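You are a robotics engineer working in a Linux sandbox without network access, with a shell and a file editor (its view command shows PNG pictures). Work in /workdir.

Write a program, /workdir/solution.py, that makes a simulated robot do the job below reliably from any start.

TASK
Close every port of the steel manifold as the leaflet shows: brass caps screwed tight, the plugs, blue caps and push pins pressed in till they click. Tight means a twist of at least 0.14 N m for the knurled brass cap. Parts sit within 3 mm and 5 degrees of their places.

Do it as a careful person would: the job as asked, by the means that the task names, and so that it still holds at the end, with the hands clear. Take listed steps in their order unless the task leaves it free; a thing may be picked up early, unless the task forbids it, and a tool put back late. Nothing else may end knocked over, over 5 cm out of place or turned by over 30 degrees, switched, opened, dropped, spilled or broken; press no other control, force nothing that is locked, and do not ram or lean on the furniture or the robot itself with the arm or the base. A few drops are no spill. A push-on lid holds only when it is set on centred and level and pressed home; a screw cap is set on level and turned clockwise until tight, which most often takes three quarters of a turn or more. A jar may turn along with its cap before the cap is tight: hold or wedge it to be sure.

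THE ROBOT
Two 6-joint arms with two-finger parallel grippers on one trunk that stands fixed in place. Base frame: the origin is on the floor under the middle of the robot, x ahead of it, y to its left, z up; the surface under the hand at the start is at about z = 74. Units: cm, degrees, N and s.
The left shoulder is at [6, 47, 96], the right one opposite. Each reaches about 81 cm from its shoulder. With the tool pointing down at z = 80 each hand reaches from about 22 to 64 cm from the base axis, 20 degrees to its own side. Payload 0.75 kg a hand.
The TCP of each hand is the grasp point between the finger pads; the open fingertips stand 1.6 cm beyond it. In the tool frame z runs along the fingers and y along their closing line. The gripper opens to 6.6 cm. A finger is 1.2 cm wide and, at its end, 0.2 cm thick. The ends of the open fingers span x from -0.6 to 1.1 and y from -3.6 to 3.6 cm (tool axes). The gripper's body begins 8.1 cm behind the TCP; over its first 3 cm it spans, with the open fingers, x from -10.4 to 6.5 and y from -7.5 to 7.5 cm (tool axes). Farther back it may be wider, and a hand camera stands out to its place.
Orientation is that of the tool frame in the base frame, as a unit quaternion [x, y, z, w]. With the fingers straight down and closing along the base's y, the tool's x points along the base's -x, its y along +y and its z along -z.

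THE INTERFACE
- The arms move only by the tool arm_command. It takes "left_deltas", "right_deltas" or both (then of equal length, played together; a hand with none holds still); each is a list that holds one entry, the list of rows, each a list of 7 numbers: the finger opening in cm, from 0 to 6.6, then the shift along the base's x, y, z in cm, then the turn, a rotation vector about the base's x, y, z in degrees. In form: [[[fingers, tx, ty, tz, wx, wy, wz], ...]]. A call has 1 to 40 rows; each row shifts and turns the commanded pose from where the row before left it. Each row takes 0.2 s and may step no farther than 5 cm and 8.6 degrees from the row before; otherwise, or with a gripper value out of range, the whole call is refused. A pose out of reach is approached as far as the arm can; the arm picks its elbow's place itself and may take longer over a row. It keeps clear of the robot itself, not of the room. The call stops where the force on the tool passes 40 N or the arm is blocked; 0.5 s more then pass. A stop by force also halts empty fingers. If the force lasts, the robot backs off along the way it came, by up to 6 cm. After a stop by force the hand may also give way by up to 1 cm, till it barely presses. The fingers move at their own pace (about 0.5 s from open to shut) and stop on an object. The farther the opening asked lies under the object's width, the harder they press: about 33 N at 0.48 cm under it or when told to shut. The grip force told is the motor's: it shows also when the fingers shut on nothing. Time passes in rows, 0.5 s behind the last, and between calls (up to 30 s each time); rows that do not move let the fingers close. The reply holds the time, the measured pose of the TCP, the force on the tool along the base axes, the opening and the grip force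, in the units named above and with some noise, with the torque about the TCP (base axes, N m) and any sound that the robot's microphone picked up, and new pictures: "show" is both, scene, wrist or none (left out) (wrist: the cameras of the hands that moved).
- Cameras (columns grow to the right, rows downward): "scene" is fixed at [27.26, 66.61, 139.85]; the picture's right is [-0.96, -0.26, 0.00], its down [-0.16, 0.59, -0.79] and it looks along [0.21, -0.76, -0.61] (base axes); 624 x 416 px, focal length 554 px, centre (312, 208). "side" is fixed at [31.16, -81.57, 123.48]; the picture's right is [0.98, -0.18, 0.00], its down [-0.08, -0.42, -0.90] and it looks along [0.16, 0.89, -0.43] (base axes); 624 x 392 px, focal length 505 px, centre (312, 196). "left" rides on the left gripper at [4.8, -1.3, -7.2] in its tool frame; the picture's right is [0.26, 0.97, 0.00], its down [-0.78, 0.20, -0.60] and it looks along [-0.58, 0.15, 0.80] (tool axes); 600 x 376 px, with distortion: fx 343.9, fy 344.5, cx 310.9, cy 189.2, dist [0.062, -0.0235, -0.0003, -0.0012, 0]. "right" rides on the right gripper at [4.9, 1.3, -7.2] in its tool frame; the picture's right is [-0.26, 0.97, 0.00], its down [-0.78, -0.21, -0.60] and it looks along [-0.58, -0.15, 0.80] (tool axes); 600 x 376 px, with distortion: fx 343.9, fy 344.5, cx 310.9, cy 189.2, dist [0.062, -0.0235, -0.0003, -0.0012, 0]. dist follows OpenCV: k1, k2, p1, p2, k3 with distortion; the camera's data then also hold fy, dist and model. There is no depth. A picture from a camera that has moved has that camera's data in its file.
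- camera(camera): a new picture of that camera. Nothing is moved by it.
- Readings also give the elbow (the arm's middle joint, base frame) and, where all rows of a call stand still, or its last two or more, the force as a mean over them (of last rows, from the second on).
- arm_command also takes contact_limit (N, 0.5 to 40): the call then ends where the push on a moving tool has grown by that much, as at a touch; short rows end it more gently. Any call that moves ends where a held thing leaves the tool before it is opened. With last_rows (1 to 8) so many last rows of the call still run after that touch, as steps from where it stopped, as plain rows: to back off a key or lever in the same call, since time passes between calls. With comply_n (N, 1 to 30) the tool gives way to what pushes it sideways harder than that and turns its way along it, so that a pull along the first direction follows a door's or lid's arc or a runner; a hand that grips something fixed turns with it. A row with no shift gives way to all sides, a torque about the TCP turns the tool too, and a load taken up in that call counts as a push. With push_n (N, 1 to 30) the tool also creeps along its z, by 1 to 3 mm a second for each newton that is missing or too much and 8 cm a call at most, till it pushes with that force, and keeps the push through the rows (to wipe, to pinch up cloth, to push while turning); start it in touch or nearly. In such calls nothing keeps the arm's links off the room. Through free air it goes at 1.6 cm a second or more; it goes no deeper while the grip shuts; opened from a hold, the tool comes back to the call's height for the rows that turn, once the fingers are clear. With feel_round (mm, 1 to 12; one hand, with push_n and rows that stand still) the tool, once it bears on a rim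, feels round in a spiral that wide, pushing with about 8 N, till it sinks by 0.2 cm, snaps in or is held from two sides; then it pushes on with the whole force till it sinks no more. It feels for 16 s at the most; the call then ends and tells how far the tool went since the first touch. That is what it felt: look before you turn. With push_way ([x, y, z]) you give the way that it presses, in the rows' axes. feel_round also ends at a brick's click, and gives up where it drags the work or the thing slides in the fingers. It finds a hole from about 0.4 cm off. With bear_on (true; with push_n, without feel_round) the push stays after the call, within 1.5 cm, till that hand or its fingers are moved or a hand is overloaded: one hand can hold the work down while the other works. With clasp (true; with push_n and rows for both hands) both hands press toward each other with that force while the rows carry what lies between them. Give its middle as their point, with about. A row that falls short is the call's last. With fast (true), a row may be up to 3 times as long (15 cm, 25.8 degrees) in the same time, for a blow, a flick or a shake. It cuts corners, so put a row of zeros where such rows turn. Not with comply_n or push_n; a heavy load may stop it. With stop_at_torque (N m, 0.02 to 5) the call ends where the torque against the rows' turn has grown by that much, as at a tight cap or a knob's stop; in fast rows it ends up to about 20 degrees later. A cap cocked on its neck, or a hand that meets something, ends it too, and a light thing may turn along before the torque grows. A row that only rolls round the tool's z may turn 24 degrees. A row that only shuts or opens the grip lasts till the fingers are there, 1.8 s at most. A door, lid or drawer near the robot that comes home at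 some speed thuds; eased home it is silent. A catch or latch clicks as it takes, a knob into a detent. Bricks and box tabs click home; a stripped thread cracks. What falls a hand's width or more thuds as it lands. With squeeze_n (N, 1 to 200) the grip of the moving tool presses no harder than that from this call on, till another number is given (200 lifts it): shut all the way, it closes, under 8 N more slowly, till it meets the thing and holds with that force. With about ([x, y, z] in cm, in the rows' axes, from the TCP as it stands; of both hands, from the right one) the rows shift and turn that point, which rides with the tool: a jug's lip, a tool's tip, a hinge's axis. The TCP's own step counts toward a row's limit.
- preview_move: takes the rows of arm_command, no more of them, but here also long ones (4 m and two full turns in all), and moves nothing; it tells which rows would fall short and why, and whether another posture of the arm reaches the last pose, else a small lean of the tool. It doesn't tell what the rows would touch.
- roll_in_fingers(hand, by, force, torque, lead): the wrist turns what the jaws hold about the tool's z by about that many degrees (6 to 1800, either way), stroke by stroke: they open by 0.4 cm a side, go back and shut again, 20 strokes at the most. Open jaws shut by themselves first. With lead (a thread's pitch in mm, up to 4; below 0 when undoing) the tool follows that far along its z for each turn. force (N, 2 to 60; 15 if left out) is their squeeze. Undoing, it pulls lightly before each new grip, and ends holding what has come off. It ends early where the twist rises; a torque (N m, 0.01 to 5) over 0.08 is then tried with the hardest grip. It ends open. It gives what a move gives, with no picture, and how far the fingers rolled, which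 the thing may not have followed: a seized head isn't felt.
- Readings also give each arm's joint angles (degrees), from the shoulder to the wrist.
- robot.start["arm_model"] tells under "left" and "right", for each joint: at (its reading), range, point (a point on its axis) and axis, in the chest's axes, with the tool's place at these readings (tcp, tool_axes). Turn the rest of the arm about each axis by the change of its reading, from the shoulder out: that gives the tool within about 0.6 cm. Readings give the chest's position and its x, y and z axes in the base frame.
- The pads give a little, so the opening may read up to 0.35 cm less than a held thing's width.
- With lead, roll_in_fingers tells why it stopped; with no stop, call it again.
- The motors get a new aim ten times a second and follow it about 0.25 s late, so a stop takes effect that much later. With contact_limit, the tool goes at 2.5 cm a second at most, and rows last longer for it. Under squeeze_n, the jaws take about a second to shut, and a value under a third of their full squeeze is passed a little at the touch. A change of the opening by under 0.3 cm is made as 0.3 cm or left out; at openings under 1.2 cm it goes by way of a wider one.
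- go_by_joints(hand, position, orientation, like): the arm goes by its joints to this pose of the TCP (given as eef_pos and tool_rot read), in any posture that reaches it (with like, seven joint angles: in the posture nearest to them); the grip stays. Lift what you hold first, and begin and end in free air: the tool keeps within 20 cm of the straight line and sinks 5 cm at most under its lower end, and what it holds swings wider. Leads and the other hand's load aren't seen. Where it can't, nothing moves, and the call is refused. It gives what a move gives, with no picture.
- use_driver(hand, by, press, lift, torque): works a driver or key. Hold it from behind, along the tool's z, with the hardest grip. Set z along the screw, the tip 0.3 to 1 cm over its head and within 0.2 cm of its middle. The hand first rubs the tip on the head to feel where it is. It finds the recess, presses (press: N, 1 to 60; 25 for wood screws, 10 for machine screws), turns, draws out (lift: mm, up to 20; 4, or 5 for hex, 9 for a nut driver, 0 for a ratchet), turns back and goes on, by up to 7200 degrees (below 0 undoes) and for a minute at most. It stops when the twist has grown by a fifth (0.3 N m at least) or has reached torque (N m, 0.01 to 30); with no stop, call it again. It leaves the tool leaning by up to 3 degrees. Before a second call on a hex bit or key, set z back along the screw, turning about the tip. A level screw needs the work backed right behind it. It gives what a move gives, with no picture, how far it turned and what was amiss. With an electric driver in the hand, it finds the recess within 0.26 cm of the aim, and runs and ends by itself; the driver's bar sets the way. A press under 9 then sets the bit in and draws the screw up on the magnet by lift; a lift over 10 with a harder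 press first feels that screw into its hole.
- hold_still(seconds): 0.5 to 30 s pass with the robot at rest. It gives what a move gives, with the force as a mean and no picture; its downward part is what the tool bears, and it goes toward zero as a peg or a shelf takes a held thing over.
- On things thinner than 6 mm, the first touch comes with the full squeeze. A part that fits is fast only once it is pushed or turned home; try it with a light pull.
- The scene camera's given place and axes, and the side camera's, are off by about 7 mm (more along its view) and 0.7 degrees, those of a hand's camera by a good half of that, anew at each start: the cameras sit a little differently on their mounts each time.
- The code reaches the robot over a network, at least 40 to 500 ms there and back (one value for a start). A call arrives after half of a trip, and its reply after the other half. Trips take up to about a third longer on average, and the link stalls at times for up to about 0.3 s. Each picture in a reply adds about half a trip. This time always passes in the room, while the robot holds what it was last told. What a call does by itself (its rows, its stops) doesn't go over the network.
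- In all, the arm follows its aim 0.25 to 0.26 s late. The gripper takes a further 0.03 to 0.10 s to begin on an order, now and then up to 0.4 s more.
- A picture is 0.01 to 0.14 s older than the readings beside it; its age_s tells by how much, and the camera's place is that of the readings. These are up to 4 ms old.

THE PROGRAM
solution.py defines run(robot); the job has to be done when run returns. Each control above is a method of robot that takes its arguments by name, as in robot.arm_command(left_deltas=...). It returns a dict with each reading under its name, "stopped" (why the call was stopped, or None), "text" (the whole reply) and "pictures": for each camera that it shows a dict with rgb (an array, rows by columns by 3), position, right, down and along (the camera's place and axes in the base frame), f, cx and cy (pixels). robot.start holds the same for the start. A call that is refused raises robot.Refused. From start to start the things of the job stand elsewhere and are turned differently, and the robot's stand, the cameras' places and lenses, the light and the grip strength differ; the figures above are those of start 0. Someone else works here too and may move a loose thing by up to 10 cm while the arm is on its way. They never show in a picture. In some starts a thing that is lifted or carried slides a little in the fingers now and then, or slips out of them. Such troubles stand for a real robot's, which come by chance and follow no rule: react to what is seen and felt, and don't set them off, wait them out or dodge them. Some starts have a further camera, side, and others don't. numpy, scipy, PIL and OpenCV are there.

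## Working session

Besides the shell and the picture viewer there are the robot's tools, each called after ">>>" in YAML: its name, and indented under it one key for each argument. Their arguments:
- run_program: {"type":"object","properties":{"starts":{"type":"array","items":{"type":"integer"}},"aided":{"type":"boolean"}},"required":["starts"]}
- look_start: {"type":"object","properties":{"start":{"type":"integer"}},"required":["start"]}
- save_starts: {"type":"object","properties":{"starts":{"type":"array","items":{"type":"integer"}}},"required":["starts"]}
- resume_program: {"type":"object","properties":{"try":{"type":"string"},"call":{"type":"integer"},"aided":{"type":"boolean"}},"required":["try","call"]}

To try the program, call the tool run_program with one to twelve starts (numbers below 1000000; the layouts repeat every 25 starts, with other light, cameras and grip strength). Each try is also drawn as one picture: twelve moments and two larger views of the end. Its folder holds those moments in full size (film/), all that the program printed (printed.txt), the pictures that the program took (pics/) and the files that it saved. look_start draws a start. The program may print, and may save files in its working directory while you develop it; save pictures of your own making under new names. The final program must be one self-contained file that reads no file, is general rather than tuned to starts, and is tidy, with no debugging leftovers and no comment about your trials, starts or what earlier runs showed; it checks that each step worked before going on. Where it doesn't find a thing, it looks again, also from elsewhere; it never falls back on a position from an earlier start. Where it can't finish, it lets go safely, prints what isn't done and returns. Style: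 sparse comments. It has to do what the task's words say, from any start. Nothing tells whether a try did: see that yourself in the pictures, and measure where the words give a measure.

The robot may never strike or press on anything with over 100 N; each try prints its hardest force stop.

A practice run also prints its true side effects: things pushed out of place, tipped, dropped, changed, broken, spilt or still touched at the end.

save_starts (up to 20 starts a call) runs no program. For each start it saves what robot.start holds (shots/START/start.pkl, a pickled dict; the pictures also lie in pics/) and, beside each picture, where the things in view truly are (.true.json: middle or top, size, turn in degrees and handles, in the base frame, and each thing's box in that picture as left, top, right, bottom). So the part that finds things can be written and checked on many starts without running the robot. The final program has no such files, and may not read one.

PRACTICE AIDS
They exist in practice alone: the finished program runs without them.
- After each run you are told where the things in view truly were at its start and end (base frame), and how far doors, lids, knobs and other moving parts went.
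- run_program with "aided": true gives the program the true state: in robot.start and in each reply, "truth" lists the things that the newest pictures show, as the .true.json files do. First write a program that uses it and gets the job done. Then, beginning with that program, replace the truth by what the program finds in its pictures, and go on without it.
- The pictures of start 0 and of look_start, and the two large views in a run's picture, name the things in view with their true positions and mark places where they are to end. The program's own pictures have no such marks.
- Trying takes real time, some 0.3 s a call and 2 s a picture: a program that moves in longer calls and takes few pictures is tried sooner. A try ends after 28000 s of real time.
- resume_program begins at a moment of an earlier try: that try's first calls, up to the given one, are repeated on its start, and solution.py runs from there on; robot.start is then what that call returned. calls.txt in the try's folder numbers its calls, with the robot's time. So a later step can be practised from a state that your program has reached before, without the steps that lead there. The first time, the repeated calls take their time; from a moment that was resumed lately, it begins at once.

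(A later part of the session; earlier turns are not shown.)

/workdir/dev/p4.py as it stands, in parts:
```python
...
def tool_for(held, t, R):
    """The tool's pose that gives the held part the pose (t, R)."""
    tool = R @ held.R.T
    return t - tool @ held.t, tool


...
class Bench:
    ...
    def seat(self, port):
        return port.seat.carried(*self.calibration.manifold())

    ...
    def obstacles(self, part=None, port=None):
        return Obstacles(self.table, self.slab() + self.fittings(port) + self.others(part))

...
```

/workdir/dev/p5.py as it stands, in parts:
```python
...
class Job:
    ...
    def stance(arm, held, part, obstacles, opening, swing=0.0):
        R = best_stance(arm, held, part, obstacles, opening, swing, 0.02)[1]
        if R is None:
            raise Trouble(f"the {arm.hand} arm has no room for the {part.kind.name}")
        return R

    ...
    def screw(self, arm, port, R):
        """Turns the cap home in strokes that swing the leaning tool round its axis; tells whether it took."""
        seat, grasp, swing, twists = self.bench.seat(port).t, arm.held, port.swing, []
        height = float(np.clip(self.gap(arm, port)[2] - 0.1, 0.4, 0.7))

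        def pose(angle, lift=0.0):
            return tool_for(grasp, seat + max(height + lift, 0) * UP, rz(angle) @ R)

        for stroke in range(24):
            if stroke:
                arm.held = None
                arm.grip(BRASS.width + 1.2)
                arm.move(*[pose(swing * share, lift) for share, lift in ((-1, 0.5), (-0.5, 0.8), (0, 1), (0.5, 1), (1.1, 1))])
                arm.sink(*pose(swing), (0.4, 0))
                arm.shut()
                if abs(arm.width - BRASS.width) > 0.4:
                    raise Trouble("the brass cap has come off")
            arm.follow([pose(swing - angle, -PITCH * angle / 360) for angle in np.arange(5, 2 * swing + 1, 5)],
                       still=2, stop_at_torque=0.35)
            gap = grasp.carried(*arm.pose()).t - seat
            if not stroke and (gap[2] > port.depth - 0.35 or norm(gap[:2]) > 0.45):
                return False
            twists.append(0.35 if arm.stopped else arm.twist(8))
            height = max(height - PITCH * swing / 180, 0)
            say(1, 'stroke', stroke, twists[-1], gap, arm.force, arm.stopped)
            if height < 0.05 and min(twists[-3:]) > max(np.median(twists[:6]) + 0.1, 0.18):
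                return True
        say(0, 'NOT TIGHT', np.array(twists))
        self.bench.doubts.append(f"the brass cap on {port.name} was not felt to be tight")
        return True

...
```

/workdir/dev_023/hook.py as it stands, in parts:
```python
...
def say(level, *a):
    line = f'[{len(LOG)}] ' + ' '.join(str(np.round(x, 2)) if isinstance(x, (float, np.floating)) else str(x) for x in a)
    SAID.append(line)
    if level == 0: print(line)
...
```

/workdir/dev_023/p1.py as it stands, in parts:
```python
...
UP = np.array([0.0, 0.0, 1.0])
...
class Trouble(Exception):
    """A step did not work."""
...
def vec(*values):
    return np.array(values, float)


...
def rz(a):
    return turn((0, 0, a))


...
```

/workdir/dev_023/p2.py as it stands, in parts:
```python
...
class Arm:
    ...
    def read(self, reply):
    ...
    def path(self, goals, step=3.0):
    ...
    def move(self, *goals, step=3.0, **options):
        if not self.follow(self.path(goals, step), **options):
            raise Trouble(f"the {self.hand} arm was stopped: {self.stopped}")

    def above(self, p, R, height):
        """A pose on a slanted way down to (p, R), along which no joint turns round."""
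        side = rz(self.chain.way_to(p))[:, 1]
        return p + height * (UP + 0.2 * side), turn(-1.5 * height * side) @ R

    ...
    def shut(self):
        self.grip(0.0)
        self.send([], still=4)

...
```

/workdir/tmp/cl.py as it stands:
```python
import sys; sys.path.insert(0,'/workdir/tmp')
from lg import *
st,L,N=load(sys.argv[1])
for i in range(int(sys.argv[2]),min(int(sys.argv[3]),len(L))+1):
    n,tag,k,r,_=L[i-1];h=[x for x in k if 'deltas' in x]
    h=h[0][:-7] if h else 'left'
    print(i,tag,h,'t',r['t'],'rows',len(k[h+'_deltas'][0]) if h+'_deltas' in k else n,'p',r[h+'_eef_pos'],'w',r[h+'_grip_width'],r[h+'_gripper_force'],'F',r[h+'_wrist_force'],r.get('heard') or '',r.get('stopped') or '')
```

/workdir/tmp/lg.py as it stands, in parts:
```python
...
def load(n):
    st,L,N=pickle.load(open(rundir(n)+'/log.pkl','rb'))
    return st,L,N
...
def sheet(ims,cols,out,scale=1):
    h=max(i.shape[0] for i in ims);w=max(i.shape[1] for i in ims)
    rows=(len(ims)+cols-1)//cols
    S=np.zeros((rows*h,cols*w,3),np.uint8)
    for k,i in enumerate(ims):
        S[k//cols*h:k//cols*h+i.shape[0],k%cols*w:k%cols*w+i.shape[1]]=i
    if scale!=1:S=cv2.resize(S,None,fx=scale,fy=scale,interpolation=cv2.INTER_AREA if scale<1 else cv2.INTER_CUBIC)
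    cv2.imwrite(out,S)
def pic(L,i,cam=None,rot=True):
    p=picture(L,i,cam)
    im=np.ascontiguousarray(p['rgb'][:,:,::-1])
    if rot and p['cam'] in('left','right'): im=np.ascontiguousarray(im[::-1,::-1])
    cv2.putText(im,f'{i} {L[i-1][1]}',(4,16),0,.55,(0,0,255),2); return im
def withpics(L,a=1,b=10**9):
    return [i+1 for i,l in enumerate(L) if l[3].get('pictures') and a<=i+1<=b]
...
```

View /workdir/tmp/a.png

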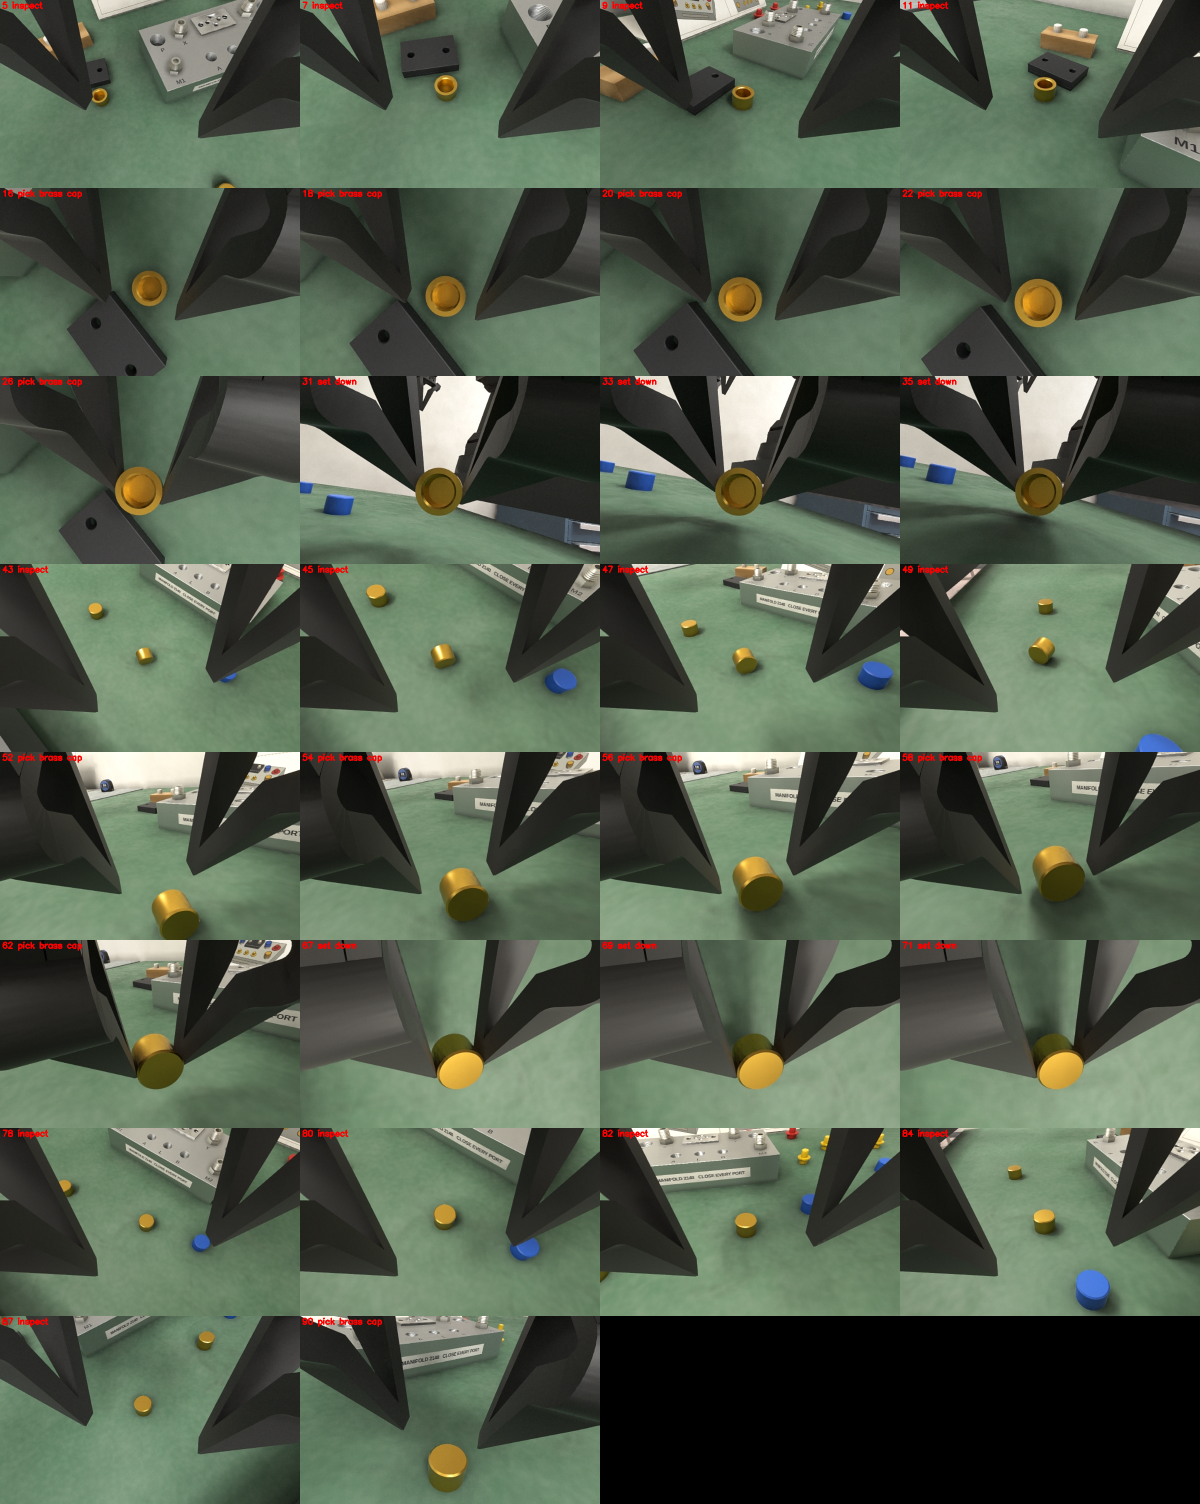

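```bash
cd /workdir; python3 - <<'E'
s=open('dev/p5.py').read()
s=s.replace("if height < 0.05 and min(twists[-3:]) > max(np.median(twists[:6]) + 0.1, 0.18):","if stroke >= 12 and min(twists[-3:]) > max(np.median(twists[:8]) + 0.08, 0.18):")
s=s.replace("for stroke in range(24):","for stroke in range(20):")
s=s.replace("""            if stroke >= 12 and min(twists[-3:]) > max(np.median(twists[:8]) + 0.08, 0.18):
""","""            if stroke >= 12 and min(twists[-3:]) > max(np.median(twists[:8]) + 0.08, 0.18):
                say(0, 'twists', ' '.join(str(int(100 * t)) for t in twists))
""")
open('dev/p5.py','w').write(s)
E
cat > dev/x2.py <<'E'

DROPS = {'M1': 1, 'valve face': 1, 'right pin hole': 1, 'X': 1, 'P': 1, 'A': 1}
QUICK = True
_fit_into = Job.fit_into
def fit_into(self, arm, port):
    if DROPS.get(port.name):
        DROPS[port.name] -= 1
        rng = np.random.default_rng(int(abs(arm.q).sum() * 1000))
        bench = self.bench
        R = self.stance(arm, arm.held, bench.seat(port), bench.obstacles(None, port), port.kind.width + 1, port.swing)
        goal = arm.above(*tool_for(arm.held, bench.seat(port).t + port.depth * UP, rz(port.swing) @ R), 4.4)
        p, R0 = arm.pose()
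        arm.move((vec(*p[:2], goal[0][2] - 1), R0), step=1.5)
        poses = arm.path([goal], 2.0)
        k = int(rng.uniform(0.1, 0.95) * len(poses))
        if k: arm.move(*poses[:k])
        arm.opening = min(arm.width + 1.0, 6.6)
        arm.move(*poses[k:k + 4])
        arm.shut()
        raise Trouble('practice drop')
    return _fit_into(self, arm, port)
Job.fit_into = fit_into
E
dev/mk p1.py p2.py p3.py p4.py p5.py x2.py
```

```text
(no output)
```

>>> run_program:
  starts: [202,203,204]
  aided: true

```text
start 202: the program ran to its end; ended at 2566 s after 1398 calls; force stops 1, the hardest at 40 N; side effects: none; picture: runs/025_start202/film.png
truly, at the start (base frame, cm): valve face cover middle [54.1, 18.6, 74.7], turned -97.0 degrees; large port plug middle [68.3, -19.3, 75.3], turned -78.0 degrees; large port plug middle [62.4, -28.3, 75.3], turned -110.0 degrees; small port plug middle [56.0, -15.3, 75.3], turned -120.0 degrees; small port plug middle [67.6, -13.0, 75.3], turned -90.0 degrees; small port plug middle [46.9, -30.1, 75.3], turned -109.0 degrees; thread cap middle [49.0, -14.4, 74.8], turned -109.0 degrees; thread cap middle [61.0, -20.4, 74.8], turned -78.0 degrees; knurled brass cap middle [38.3, 16.2, 74.9], turned -83.0 degrees; knurled brass cap middle [49.0, 27.7, 74.9], turned -121.0 degrees; push pin middle [64.2, 27.7, 76.2], turned -89.0 degrees; push pin middle [64.3, 23.3, 76.2], turned -89.0 degrees; steel manifold middle [55.7, 1.0, 77.3], turned -90.0 degrees; push pin holder middle [64.2, 25.5, 75.3], turned -89.0 degrees
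truly, at the end (base frame, cm): valve face cover middle [37.1, -0.4, 74.7], turned -90.0 degrees; large port plug middle [68.3, -19.3, 75.3], turned -78.0 degrees; large port plug middle [62.4, -28.3, 75.3], turned -110.0 degrees; small port plug middle [56.0, -15.3, 75.3], turned -120.0 degrees; small port plug middle [67.6, -13.0, 75.3], turned -90.0 degrees; small port plug middle [46.9, -30.1, 75.3], turned -109.0 degrees; thread cap middle [49.0, -14.4, 74.8], turned -109.0 degrees; thread cap middle [61.0, -20.4, 74.8], turned -78.0 degrees; knurled brass cap middle [52.5, 10.6, 80.2], turned -33.0 degrees; knurled brass cap middle [52.5, -8.6, 80.2], turned -122.0 degrees; push pin middle [64.2, 27.7, 76.2], turned -89.0 degrees; push pin middle [64.3, 23.3, 76.2], turned -89.0 degrees; steel manifold middle [55.7, 1.0, 77.3], turned -90.0 degrees; push pin holder middle [64.2, 25.5, 75.3], turned -89.0 degrees
eft arm has no room for the cover
[1180] recover left [36.7   2.93 79.56] 4.66
[1226] missed valve face [ 0.01 -0.01  0.35]
[1237] missed valve face [ 0.04 -0.01  0.37]
[1248] missed valve face [ 0.1  -0.18  0.41]
[1259] missed valve face [0.23 0.2  0.34]
[1270] missed valve face [-0.13 -0.17  0.34]
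[1281] missed valve face [-0.32  0.43  0.4 ]
[1291] missed valve face [-0.22  0.12  0.42]
[1293] TROUBLE the cover does not find its port
[1293] recover left [57.7   4.43 82.27] 4.66
[1339] missed valve face [-0.1   0.13  0.38]
[1350] missed valve face [-0.31  0.32  0.27]
[1361] missed valve face [ 0.15 -0.11  0.42]
[1371] missed valve face [0.31 0.16 0.29]
[1381] missed valve face [-0.07 -0.16  0.42]
[1382] TROUBLE the left arm was stopped: stopped in row 3 (left hand): the force on the tool passed its limit at 40 N (the readings are from after the stop); the commanded pose is now the measured one
[1382] recover left [58.71  3.85 82.38] 4.66
Traceback (most recent call last):
  File "solution.py", line 1779, in run
    try: main(Spy(robot))
         ~~~~^^^^^^^^^^^^
  File "solution.py", line 1713, in main
    job.close(port)
    ~~~~~~~~~^^^^^^
  File "solution.py", line 1693, in close
    self.persist(port.kind, lambda: self.bench.plan(port), lambda arm: self.fit_into(arm, port))
    ~~~~~~~~~~~~^^^^^^^^^^^^^^^^^^^^^^^^^^^^^^^^^^^^^^^^^^^^^^^^^^^^^^^^^^^^^^^^^^^^^^^^^^^^^^^^
  File "solution.py", line 1690, in persist
    raise trouble
  File "solution.py", line 1684, in persist
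    return last_step(arm)
  File "solution.py", line 1693, in <lambda>
    self.persist(port.kind, lambda: self.bench.plan(port), lambda arm: self.fit_into(arm, port))
                                                                       ~~~~~~~~~~~~~^^^^^^^^^^^
  File "solution.py", line 1739, in fit_into
    return _fit_into(self, arm, port)
  File "solution.py", line 1624, in fit_into
    self.enter(arm, port, rz(port.swing) @ R)
    ~~~~~~~~~~^^^^^^^^^^^^^^^^^^^^^^^^^^^^^^^
  File "solution.py", line 1569, in enter
    arm.ease(1.8)
    ~~~~~~~~^^^^^
  File "solution.py", line 746, in ease
    self.move((p, R), still=2)
    ~~~~~~~~~^^^^^^^^^^^^^^^^^
  File "solution.py", line 729, in move
    raise Trouble(f"the {self.hand} arm was stopped: {self.stopped}")
<run_path>.Trouble: the left arm was stopped: stopped in row 3 (left hand): the force on the tool passed its limit at 40 N (the readings are from after the stop); the commanded pose is now the measured one
calls 1398 cpu 43

start 203: the program ran to its end; ended at 5358 s after 2119 calls; force stops 0; side effects: none; picture: runs/025_start203/film.png
truly, at the start (base frame, cm): valve face cover middle [51.8, 22.6, 74.7], turned -89.0 degrees; large port plug middle [65.9, -19.2, 75.3], turned -84.0 degrees; large port plug middle [63.8, -26.7, 75.3], turned -103.0 degrees; small port plug middle [43.4, -11.9, 75.3], turned -103.0 degrees; small port plug middle [58.2, -22.1, 75.3], turned -64.0 degrees; small port plug middle [58.4, -16.5, 75.3], turned -106.0 degrees; thread cap middle [42.6, -6.2, 74.8], turned -80.0 degrees; thread cap middle [46.4, -19.3, 74.8], turned -99.0 degrees; knurled brass cap middle [37.9, 11.7, 74.9], turned -65.0 degrees; knurled brass cap middle [44.4, 20.0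, 74.9], turned -79.0 degrees; push pin middle [66.2, 28.8, 76.2], turned -108.0 degrees; push pin middle [64.8, 24.6, 76.2], turned -108.0 degrees; steel manifold middle [55.7, 1.0, 77.3], turned -90.0 degrees; push pin holder middle [65.5, 26.7, 75.3], turned -108.0 degrees
truly, at the end (base frame, cm): valve face cover middle [58.7, 1.0, 79.2], turned -90.0 degrees; large port plug middle [65.9, -19.2, 75.3], turned -84.0 degrees; large port plug middle [72.5, -30.6, 75.3], turned -98.0 degrees; small port plug middle [43.4, -11.9, 75.3], turned -103.0 degrees; small port plug middle [58.2, -22.1, 75.3], turned -64.0 degrees; small port plug middle [58.4, -16.5, 75.3], turned -106.0 degrees; thread cap middle [42.6, -6.2, 74.8], turned -80.0 degrees; thread cap middle [46.4, -19.3, 74.8], turned -99.0 degrees; knurled brass cap middle [52.5, -8.6, 80.2], turned -59.0 degrees; knurled brass cap middle [52.5, 10.6, 80.2], turned -37.0 degrees; push pin middle [58.7, -1.2, 79.6], turned -99.0 degrees; push pin middle [66.6, 6.2, 74.7], turned -74.0 degrees; steel manifold middle [55.7, 1.0, 77.3], turned -90.0 degrees; leaflet middle [80.6, -1.2, 87.3], turned -88.0 degrees; lid middle [87.7, -35.0, 89.3], turned -80.0 degrees; penetrating oil can middle [87.7, -35.0, 82.1], turned -80.0 degrees
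6] z[78.0, 81.1] yaw -99.0 tilt 1
[2053] examined push pin 3 0.58 [ 51.25 -50.92  75.73] 30.0 -152.0 TRUE-me [ 7.27 48.66  4.17] z[78.0, 81.1] yaw -99.0 tilt 1
[2062] examined push pin 3 0.24 [ 45.27 -36.03  74.69] 90.0 140.0 TRUE-me [13.13 34.08  4.89] z[78.0, 81.1] yaw -99.0 tilt 1
[2073] examined push pin 3 0.31 [ 43.56 -38.91  77.89] 154.0 -44.0 TRUE-me [15.24 36.62  1.36] z[78.0, 81.1] yaw -99.0 tilt 1
[2093] examined push pin 2 0.17 [ 42.15 -26.83  76.67] 139.0 -24.0 TRUE-me [16.76 24.55  2.65] z[78.0, 81.1] yaw -99.0 tilt 1
[2104] examined push pin 2 0.22 [ 43.72 -27.23  74.39] 146.0 16.0 TRUE-me [15.16 25.11  4.89] z[78.0, 81.1] yaw -99.0 tilt 1
[2114] examined push pin 3 0.37 [ 40.16 -11.61  75.29] 146.0 32.0 TRUE-me [18.69  9.54  3.99] z[78.0, 81.1] yaw -99.0 tilt 1
Traceback (most recent call last):
  File "solution.py", line 1779, in run
    try: main(Spy(robot))
         ~~~~^^^^^^^^^^^^
  File "solution.py", line 1713, in main
    job.close(port)
    ~~~~~~~~~^^^^^^
  File "solution.py", line 1693, in close
    self.persist(port.kind, lambda: self.bench.plan(port), lambda arm: self.fit_into(arm, port))
    ~~~~~~~~~~~~^^^^^^^^^^^^^^^^^^^^^^^^^^^^^^^^^^^^^^^^^^^^^^^^^^^^^^^^^^^^^^^^^^^^^^^^^^^^^^^^
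  File "solution.py", line 1670, in persist
    self.search(HOLDER if kind is PIN and not bench.holder() else kind, shift=SURVEY_SHIFTS[searches])
    ~~~~~~~~~~~^^^^^^^^^^^^^^^^^^^^^^^^^^^^^^^^^^^^^^^^^^^^^^^^^^^^^^^^^^^^^^^^^^^^^^^^^^^^^^^^^^^^^^^
  File "solution.py", line 1437, in search
    if self.examine(by_reach(place), kind, place):
       ~~~~~~~~~~~~^^^^^^^^^^^^^^^^^^^^^^^^^^^^^^
  File "solution.py", line 1403, in examine
    view = self.look_at(arms, point, tilt, offset, 20) if len(looks) < 3 else None
           ~~~~~~~~~~~~^^^^^^^^^^^^^^^^^^^^^^^^^^^^^^^
  File "solution.py", line 1383, in look_at
    return self.look_from(arm, pose)
           ~~~~~~~~~~~~~~^^^^^^^^^^^
  File "solution.py", line 1368, in look_from
    self.travel(arm, *pose)
    ~~~~~~~~~~~^^^^^^^^^^^^
  File "solution.py", line 1306, in travel
    self.fly(arm, p, R)
    ~~~~~~~~^^^^^^^^^^^
  File "solution.py", line 1325, in fly
    arm.move(*poses[1:], step=4.0)
    ~~~~~~~~^^^^^^^^^^^^^^^^^^^^^^
  File "solution.py", line 729, in move
    raise Trouble(f"the {self.hand} arm was stopped: {self.stopped}")
<run_path>.Trouble: the right arm was stopped: stopped in row 12 (right hand): the arm was blocked; the commanded pose is now the measured one
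calls 2119 cpu 289

start 204: the program ran to its end; ended at 7477 s after 2589 calls; force stops 0; side effects: none; picture: runs/025_start204/film.png
truly, at the start (base frame, cm): valve face cover middle [56.1, 19.8, 74.7], turned -101.0 degrees; large port plug middle [66.8, -17.9, 75.3], turned -107.0 degrees; large port plug middle [65.8, -26.9, 75.3], turned -118.0 degrees; small port plug middle [44.8, -9.9, 75.3], turned -91.0 degrees; small port plug middle [46.1, -22.4, 75.3], turned -77.0 degrees; small port plug middle [52.2, -18.1, 75.3], turned -107.0 degrees; thread cap middle [39.7, -18.4, 74.8], turned -104.0 degrees; thread cap middle [38.3, -23.3, 74.8], turned -99.0 degrees; knurled brass cap middle [37.9, 12.0, 74.9], turned -90.0 degrees; knurled brass cap middle [50.1, 27.6, 74.9], turned -72.0 degrees; push pin middle [65.1, 23.7, 76.2], turned -114.0 degrees; push pin middle [63.3, 19.7, 76.2], turned -114.0 degrees; steel manifold middle [55.7, 1.0, 77.3], turned -90.0 degrees; push pin holder middle [64.2, 21.7, 75.3], turned -114.0 degrees
truly, at the end (base frame, cm): valve face cover middle [58.7, 1.1, 79.2], turned -90.0 degrees; large port plug middle [66.8, -17.9, 75.3], turned -107.0 degrees; large port plug middle [65.8, -26.9, 75.3], turned -118.0 degrees; small port plug middle [44.8, -9.9, 75.3], turned -91.0 degrees; small port plug middle [46.1, -22.4, 75.3], turned -77.0 degrees; small port plug middle [52.2, -18.1, 75.3], turned -107.0 degrees; thread cap middle [39.7, -18.4, 74.8], turned -104.0 degrees; thread cap middle [38.3, -23.3, 74.8], turned -99.0 degrees; knurled brass cap middle [52.5, -8.6, 80.2], turned 156.0 degrees; knurled brass cap middle [52.5, 10.6, 80.2], turned -41.0 degrees; push pin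 middle [53.7, 2.4, 79.2], turned -101.0 degrees; push pin middle [58.7, -1.2, 79.6], turned -99.0 degrees; steel manifold middle [55.7, 1.0, 77.3], turned -90.0 degrees
lt 90
[2332] examined push pin 3 0.55 [25.7  26.41 75.23] 127.0 -92.0 TRUE-me [ 28.45 -25.07   3.77] z[78.2, 80.2] yaw -101.0 tilt 90
[2354] examined push pin 2 0.18 [62.66 39.01 77.93] 150.0 -36.0 TRUE-me [ -8.35 -37.49   0.98] z[78.2, 80.2] yaw -101.0 tilt 90
[2362] examined push pin 3 0.22 [48.72 59.07 75.33] 154.0 20.0 TRUE-me [  5.6  -57.39   3.56] z[78.2, 80.2] yaw -101.0 tilt 90
[2377] examined push pin 3 0.54 [ 60.17 -42.86  75.32] 146.0 -20.0 TRUE-me [-0.87 40.74  3.99] z[78.0, 81.1] yaw -99.0 tilt 1
[2385] examined push pin 3 0.37 [ 51.67 -50.87  75.33] 150.0 -20.0 TRUE-me [ 7.61 48.76  3.98] z[78.0, 81.1] yaw -99.0 tilt 1
[2393] examined push pin 3 0.39 [ 53.58 -50.61  74.09] 180.0 44.0 TRUE-me [ 5.52 48.56  5.17] z[78.0, 81.1] yaw -99.0 tilt 1
[2402] examined push pin 3 0.41 [ 42.89 -40.2   75.17] 180.0 4.0 TRUE-me [16.22 38.15  4.08] z[78.0, 81.1] yaw -99.0 tilt 1
[2421] examined push pin 3 0.45 [ 41.34 -39.96  75.91] 15.0 176.0 TRUE-me [17.67 37.91  4.07] z[78.0, 81.1] yaw -99.0 tilt 1
[2441] examined push pin 2 0.15 [ 40.63 -23.35  77.91] 143.0 56.0 TRUE-me [18.6  21.48  1.41] z[78.0, 81.1] yaw -99.0 tilt 1
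[2462] examined push pin 3 0.5 [ 65.66 -16.64  76.68] 135.0 16.0 TRUE-me [-6.31 14.66  2.69] z[78.0, 81.1] yaw -99.0 tilt 1
[2468] examined push pin 3 0.47 [ 72.3  -26.33  75.25] 131.0 20.0 TRUE-me [-12.93  24.37   4.13] z[78.0, 81.1] yaw -99.0 tilt 1
[2476] examined push pin 3 0.45 [ 67.06 -15.89  75.25] 131.0 24.0 TRUE-me [-7.7  13.95  4.13] z[78.0, 81.1] yaw -99.0 tilt 1
[2482] examined push pin 3 0.59 [ 69.32 -27.03  76.68] 135.0 40.0 TRUE-me [-10.01  25.15   2.69] z[78.0, 81.1] yaw -99.0 tilt 1
[2522] examined push pin 3 0.49 [39.65 -3.56 75.86] 22.0 -152.0 TRUE-me [14.39  5.12  3.7 ] z[78.2, 80.2] yaw -101.0 tilt 90
[2568] examined push pin 3 0.62 [ 41.18 -39.44  75.93] 7.0 152.0 TRUE-me [17.88 37.41  4.05] z[78.0, 81.1] yaw -99.0 tilt 1
[2589] no plan push pin []
Traceback (most recent call last):
  File "solution.py", line 1779, in run
    try: main(Spy(robot))
         ~~~~^^^^^^^^^^^^
  File "solution.py", line 1713, in main
    job.close(port)
    ~~~~~~~~~^^^^^^
  File "solution.py", line 1693, in close
    self.persist(port.kind, lambda: self.bench.plan(port), lambda arm: self.fit_into(arm, port))
    ~~~~~~~~~~~~^^^^^^^^^^^^^^^^^^^^^^^^^^^^^^^^^^^^^^^^^^^^^^^^^^^^^^^^^^^^^^^^^^^^^^^^^^^^^^^^
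  File "solution.py", line 1690, in persist
    raise trouble
<run_path>.Trouble: no push pin is found within reach
calls 2589 cpu 327
```

```bash
cd /workdir; W=170 tmp/sd 25_202 0 760 'TROUBLE|examined|PLAN|twists|missed|recover|gripped|no plan' | head -50
```

```text
[50] PLAN brass cap 1.83 left 12.0 [49.03 28.46 73.94] None
[64] gripped 2.41 off [-0.05 0. -0.01] [0.05 -0.16 0.22]
[71] TROUBLE practice drop
[71] recover left [51.78 15.2 87.06] 0.0
[82] examined brass cap 3 0.92 [50.52 21.92 73.94] 0.0 0.0 TRUE-me [0.14 0.05 -0.02] z[74.0, 75.8] yaw -110.0 tilt 0
[82] PLAN brass cap 1.84 left 12.0 [38.55 16.91 73.94] None
[95] gripped 2.41 off [0.1 -0. -0.04] [0.07 -0.06 0.34]
[242] twists 16 12 18 14 16 16 16 15 15 12 30 30 22 18 24 26 27
[247] PLAN brass cap 6.86 left 12.0 [50.52 21.92 73.94] (array([35. , 0. , 73.94]), 0.0)
[261] gripped 2.41 off [0.01 0. -0.01] [0.02 0.05 0.09]
[279] PLAN brass cap 2.21 right 16.0 [35.18 -0.16 73.94] None
[293] gripped 2.41 off [0.05 0. 0.05] [0.02 -0.04 0.06]
[469] PLAN cover 11.24 left 36.58 [54.09 18.84 73.94] None
[484] gripped 4.66 off [0.04 -0.02 0.04] [0.14 -0.15 0.24]
[491] TROUBLE practice drop
[491] recover left [57.95 8.57 85.87] 0.0
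[502] examined cover 3 0.96 [50.43 21.07 73.94] 0.0 0.0 TRUE-me [0.02 -0.01 0.] z[74.0, 75.4] yaw 140.0 tilt 180
[502] PLAN cover 17.07 left 8.0 [50.43 21.07 73.94] (array([35. , 8. , 73.94]), 0.0)
[515] gripped 4.62 off [0.11 -0. 0.02] [0.11 0.05 0.02]
[533] PLAN cover 11.12 left 44.44 [35.42 8.1 73.94] None
[546] gripped 4.62 off [0.05 -0.02 -0.06] [-0.21 0. -0.06]
[562] missed valve face [-0.18 0.12 0.43]
[573] missed valve face [-0.2 0.23 0.39]
[584] missed valve face [0.12 -0.05 0.39]
[595] missed valve face [0.21 0.11 0.4]
[606] missed valve face [-0.18 -0.11 0.39]
[617] missed valve face [-0.29 0.26 0.4]
[628] missed valve face [0.14 -0.1 0.43]
[630] TROUBLE the cover does not find its port
[630] recover left [58.12 3.53 81.72] 4.66
[648] PLAN cover 11.85 left 36.58 [37.16 -0.11 73.9] None
[661] gripped 4.66 off [0.01 -0.02 -0.01] [0.18 -0.16 -0.33]
[663] TROUBLE the left arm has no room for the cover
[663] recover left [36.74 2.76 79.72] 4.66
[679] PLAN cover 11.85 left 36.58 [37.2 -0.14 73.9] None
[692] gripped 4.66 off [0.06 -0.02 -0.01] [0.07 0.17 -0.28]
[694] TROUBLE the left arm has no room for the cover
[694] recover left [36.94 2.87 79.46] 4.66
[710] PLAN cover 11.86 left 36.58 [37.18 -0.06 73.9] None
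[723] gripped 4.66 off [0.09 -0.02 -0.] [0.18 0.11 0.13]
[740] missed valve face [0.03 -0.05 0.38]
[751] missed valve face [-0.2 0.2 0.35]
```

```bash
cd /workdir; for s in 203 204; do echo == $s; W=150 tmp/sd 25_$s 0 900 'TROUBLE|examined|PLAN|twists|missed|no plan' | head -26; done
```

```text
== 203
[50] PLAN brass cap 2.06 left 12.0 [37.83 10.74 73.97] None
[71] TROUBLE practice drop
[82] examined brass cap 3 0.91 [47.08 9.72 73.98] 0.0 0.0 TRUE-me [-0.02 -0.03 -0.02] z[74.0, 75.8] yaw -32.0 tilt 0
[82] PLAN brass cap 2.02 left 12.0 [44.8 19.26 73.98] None
[210] twists 13 14 6 12 9 15 14 12 14 17 24 28 25
[215] PLAN brass cap 7.18 left 12.0 [47.2 9.71 73.98] (array([37. , 2. , 74.03]), 0.0)
[247] PLAN brass cap 2.14 right 16.0 [37.19 1.84 74.03] None
[432] twists 19 20 12 19 15 19 13 18 20 21 36 25 32 26 26 28 26 30 26 29
[437] PLAN cover 14.31 left 44.44 [52.29 21.77 73.98] None
[454] TROUBLE the left arm has no room for the cover
[470] PLAN cover 13.37 right 40.51 [35.11 6.05 74.02] None
[506] PLAN push pin 5.84 left 44.0 [65.09 23.22 76.62] None
[528] TROUBLE practice drop
[553] examined push pin 3 0.1 [39.47 -1.44 77.73] 180.0 -72.0 TRUE-me [20.52 1.25 3.29] z[79.9, 83.0] yaw -164.0 tilt 0
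[563] examined push pin 3 0.45 [39.26 12.1 75.27] 142.0 -76.0 TRUE-me [20.79 -12.5 5.82] z[79.9, 83.0] yaw -164.0 tilt 0
[582] examined push pin 3 0.28 [69.69 -27.45 76.59] 127.0 44.0 TRUE-me [-9.49 27.47 4.57] z[79.9, 83.0] yaw -164.0 tilt 0
[590] examined push pin 3 0.48 [71.61 -26.68 75.05] 113.0 -32.0 TRUE-me [-11.34 26.32 6.19] z[79.9, 83.0] yaw -164.0 tilt 0
[599] examined push pin 3 0.43 [37.97 -2.96 75.39] 49.0 -172.0 TRUE-me [21.75 2.74 6.24] z[79.9, 83.0] yaw -164.0 tilt 0
[607] examined push pin 3 0.31 [39.37 -2.75 74.69] 90.0 56.0 TRUE-me [20.83 2.87 6.7] z[79.9, 83.0] yaw -164.0 tilt 0
[620] examined push pin 3 0.49 [82.83 46.11 73.31] 116.0 56.0 TRUE-me [-16.22 -18.11 2.71] z[74.7, 77.7] yaw -109.0 tilt 0
[652] examined push pin 3 0.47 [38.22 -2.64 75.78] 26.0 124.0 TRUE-me [21.68 2.59 5.93] z[79.9, 83.0] yaw -164.0 tilt 0
[664] examined push pin 3 0.57 [60.08 -43.1 74.35] 139.0 -8.0 TRUE-me [0.15 42.88 6.76] z[79.9, 83.0] yaw -164.0 tilt 0
[670] examined push pin 3 0.49 [61.25 -42.41 72.3] 80.0 152.0 TRUE-me [-1.58 42.4 9.14] z[79.9, 83.0] yaw -164.0 tilt 0
[678] examined push pin 3 0.51 [54.11 -49.62 74.16] 7.0 -92.0 TRUE-me [5.88 49.39 7.58] z[79.9, 83.0] yaw -164.0 tilt 0
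[685] examined push pin 3 0.41 [43.08 -60.55 73.42] 135.0 -16.0 TRUE-me [17.15 60.29 7.7] z[79.9, 83.0] yaw -164.0 tilt 0
[706] examined push pin 3 0.43 [40.54 -18.1 71.4] 154.0 28.0 TRUE-me [19.59 17.99 9.65] z[79.9, 83.0] yaw -164.0 tilt 0
== 204
[50] PLAN brass cap 2.15 left 12.0 [39.17 12.31 73.96] None
[71] TROUBLE practice drop
[89] examined brass cap 3 0.88 [38.52 35.5 75.22] 90.0 20.0 TRUE-me [0.04 -0.01 0.05] z[73.7, 76.8] yaw -75.0 tilt 90
[89] PLAN brass cap 3.86 left 50.0 [38.52 35.5 75.22] (array([35. , 0. , 73.98]), 0.0)
[124] examined brass cap 3 0.9 [35.07 0.14 73.98] 0.0 0.0 TRUE-me [0.06 -0.07 -0.02] z[74.0, 75.8] yaw 130.0 tilt 0
[124] PLAN brass cap 2.07 left 12.0 [51.02 26.99 73.98] None
[252] twists 10 18 21 13 18 18 15 16 13 14 31 34 40
[257] PLAN brass cap 2.24 right 16.0 [35.07 0.14 73.98] None
[387] twists 12 14 16 12 18 16 13 15 16 18 32 28 30
[392] PLAN cover 15.71 left 44.44 [56.8 19.09 73.98] None
[401] TROUBLE the cover is no longer where it was
[412] examined cover 3 0.94 [57.14 26.32 74.02] 0.0 0.0 TRUE-me [-0.08 -0.07 0.] z[74.0, 75.4] yaw -98.0 tilt 0
[412] PLAN cover 14.76 left 44.44 [57.14 26.32 74.02] None
[427] TROUBLE the left arm has no room for the cover
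[445] PLAN cover 15.41 left 44.44 [36.96 1.96 74.02] None
[480] PLAN push pin 5.92 left 44.0 [65.46 23.01 76.62] None
[501] TROUBLE practice drop
[526] examined push pin 3 0.27 [37.26 -1.23 73.6] 139.0 -104.0 TRUE-me [16.84 2.62 5.35] z[78.2, 80.2] yaw -101.0 tilt 90
[535] examined push pin 3 0.38 [39.7 -3.29 75.43] 49.0 148.0 TRUE-me [14.23 5.06 4.04] z[78.2, 80.2] yaw -101.0 tilt 90
[630] examined push pin 3 0.58 [72.34 -26.39 75.26] 131.0 32.0 TRUE-me [-17.95 28.16 3.73] z[78.2, 80.2] yaw -101.0 tilt 90
[640] examined push pin 3 0.65 [60.66 -42.98 74.36] 135.0 -32.0 TRUE-me [-6.28 44.47 4.61] z[78.2, 80.2] yaw -101.0 tilt 90
[651] examined push pin 2 0.3 [43.76 -59.32 74.34] 154.0 -40.0 TRUE-me [10.52 60.84 4.56] z[78.2, 80.2] yaw -101.0 tilt 90
[662] examined push pin 3 0.44 [41.14 -40.53 76.7] 165.0 40.0 TRUE-me [13.09 42.22 2.17] z[78.2, 80.2] yaw -101.0 tilt 90
[704] examined push pin 3 0.53 [41.82 -39.58 75.3] 139.0 0.0 TRUE-me [12.58 41.2 3.65] z[78.2, 80.2] yaw -101.0 tilt 90
[726] examined push pin 2 0.42 [39.87 -13.02 75.33] 146.0 -4.0 TRUE-me [14.5 14.63 3.59] z[78.2, 80.2] yaw -101.0 tilt 90
[734] examined push pin 3 0.31 [37.04 -9.81 74.11] 154.0 24.0 TRUE-me [17.27 11.5 4.78] z[78.2, 80.2] yaw -101.0 tilt 90
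```

```bash
cd /workdir; tmp/sd 25_202 290 470 'NOT|stroke 1[0-9]' | cut -c1-200 | tail -3; python3 - <<'E'
import sys;sys.path.insert(0,'tmp')
from lg import *
ims=[]
for r,I in(('25_202',(498,500,502)),('25_204',(408,410,412))):
    st,L,N=load(r)
    for i in I: ims.append(cv2.resize(pic(L,i)[88:288,190:390],None,fx=2,fy=2,interpolation=cv2.INTER_CUBIC))
for r,I in(('25_203',(533,)),('25_204',(506,508))):
    st,L,N=load(r)
    for i in I: ims.append(cv2.resize(pic(L,i)[38:338,150:450],(400,400),interpolation=cv2.INTER_CUBIC))
sheet(ims,3,'tmp/a.png',1.0)
E
python3 tmp/cl.py 25_203 2117 2119
```

```text
[456] stroke 18 0.27 [-0. -0.02 -0.02] [-2.05 -3.24 3.18] None
[464] stroke 19 0.23 [0.18 -0.01 0.01] [2.67 0.97 4.14] None
[464] NOT TIGHT [0.18 0.14 0.17 0.15 0.16 0.17 0.16 0.19 0.15 0.1 0.29 0.23 0.3 0.23 0.26 0.22 0.33 0.17 0.27 0.23]
2117 inspect right t 5354.0 rows 14 p [61.38, -14.78, 89.16] w 6.57 0.1 F [-4.9, -3.3, -0.4]  
2118 inspect right t 5354.8 rows 1 p [61.33, -14.84, 88.88] w 6.57 0.1 F [-5.1, -3.5, -0.4]  
2119 inspect right t 5358.4 rows 12 p [63.27, -17.58, 89.02] w 6.57 0.1 F [-5.5, -3.0, -0.7]  stopped in row 12 (right hand): the arm was blocked; the commanded pose is now the measured oneTraceback (most recent call last):
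  File "<stdin>", line 9, in <module>
  File "/workdir/tmp/lg.py", line 20, in pic
    p=picture(L,i,cam)
  File "/workdir/tmp/lg.py", line 8, in picture
    P=L[i-1][3]['pictures']; cam=cam or [c for c in P if c in('left','right')][0]
                                        ~~~~~~~~~~~~~~~~~~~~~~~~~~~~~~~~~~~~~~^^^
IndexError: list index out of range
```

View /workdir/tmp/a.png

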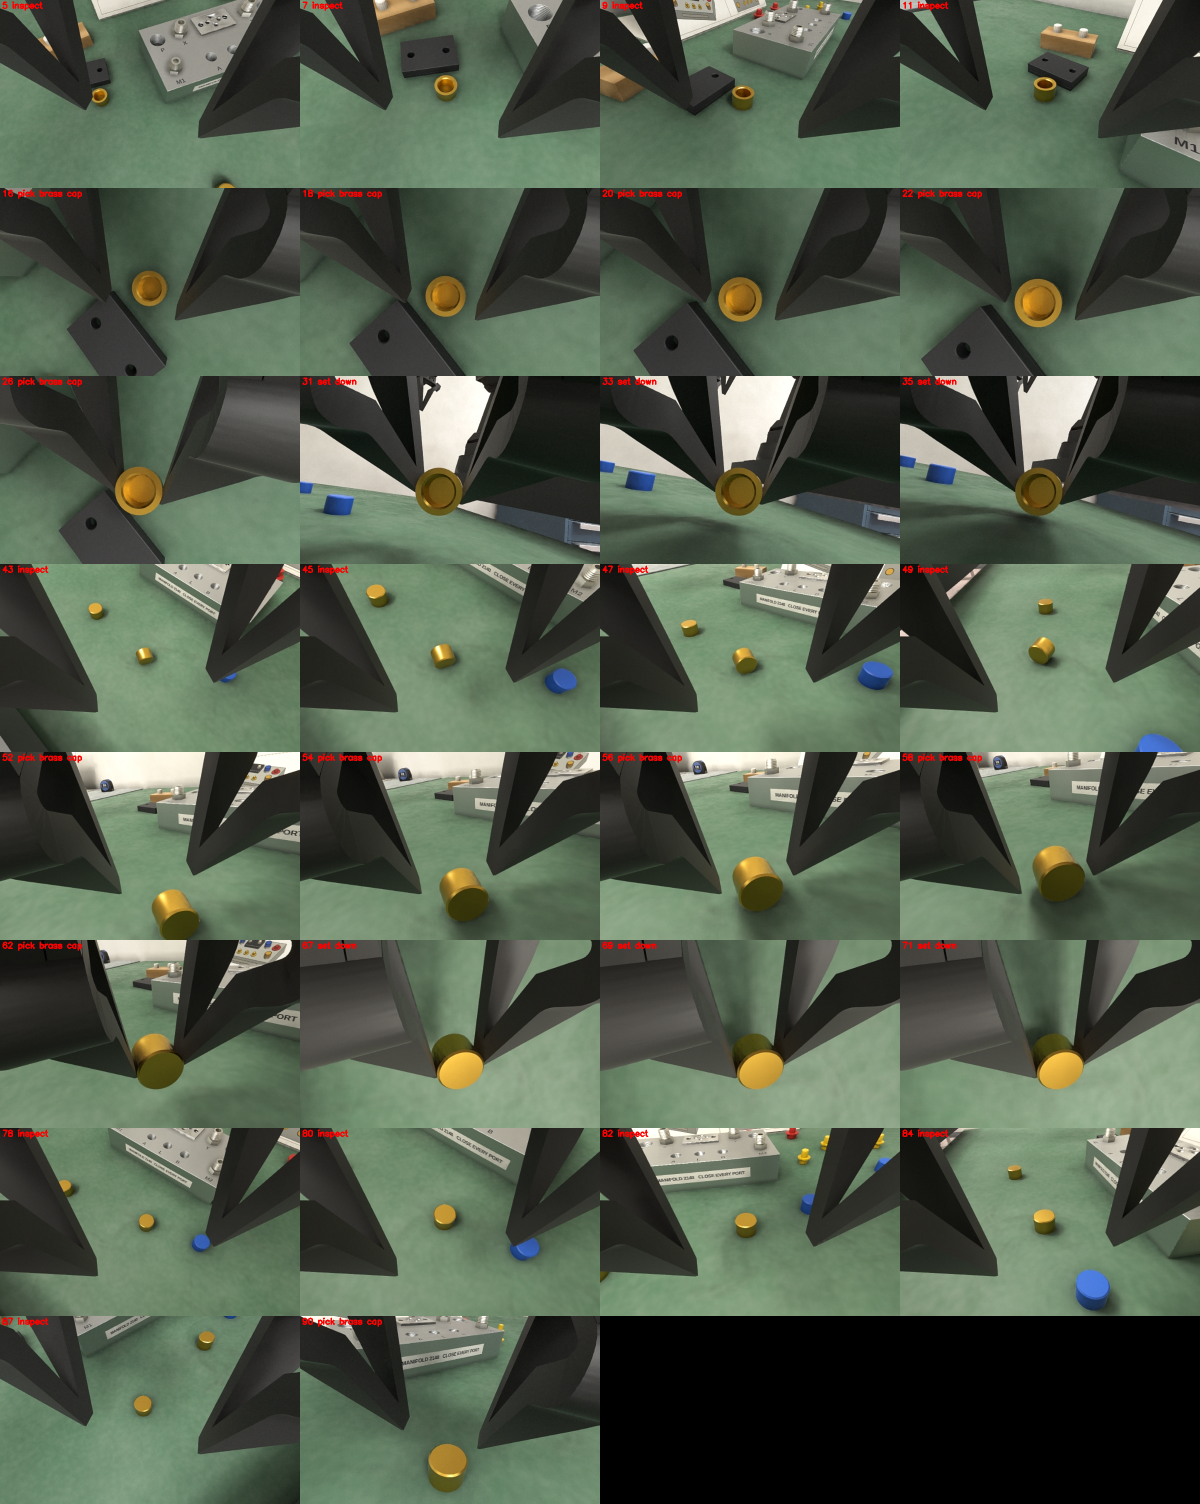

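```bash
cd /workdir; rm tmp/a.png; python3 - <<'E'
s=open('tmp/lg.py').read()
s=s.replace("def pic(L,i,cam=None,rot=True):\n","def pic(L,i,cam=None,rot=True):\n    i=min(withpics(L),key=lambda k:abs(k-i-.1))\n")
open('tmp/lg.py','w').write(s)
E
python3 - <<'E'
import sys;sys.path.insert(0,'tmp')
from lg import *
ims=[]
for r,I in(('25_202',(498,500,502)),('25_204',(408,410,412))):
    st,L,N=load(r)
    for i in I: ims.append(cv2.resize(pic(L,i)[88:288,190:390],None,fx=2,fy=2,interpolation=cv2.INTER_CUBIC))
for r,I in(('25_203',(533,)),('25_204',(506,508))):
    st,L,N=load(r)
    for i in I: ims.append(cv2.resize(pic(L,i)[38:338,150:450],(400,400),interpolation=cv2.INTER_CUBIC))
sheet(ims,3,'tmp/a.png',1.0)
st,L,N=load('25_203')
np.set_printoptions(precision=1,suppress=True)
print(L[2117][3]['right_joint angles'],L[2118][3]['right_joint angles'],np.array(L[2118][2]['right_deltas'][0])[[0,5,10,-2]], len(L[2118][2]['right_deltas'][0]))
print([r for r in st['arm_model']['right']['range']])
E
```

```text
[29.7, 72.0, 0.0, 1.3, 1.6, 92.5, 6.4] [24.9, 72.1, 0.0, 1.3, 7.5, 91.3, -26.5] [[ 6.6  0.2 -0.1 -1.  -0.  -0.1  3.6]
 [ 6.6  0.2 -0.2 -0.7  0.4 -0.8  2.8]
 [ 6.6  0.2 -0.3 -0.6  0.3 -1.2  2.3]
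 [ 6.6  0.2 -0.3 -0.6  0.3 -1.2  2.3]] 12
[[-175.0, 175.0], [-104.0, 70.0], [0.0, 0.0], [2.0, 178.0], [-175.0, 175.0], [-105.0, 126.0], [-175.0, 175.0]]
```

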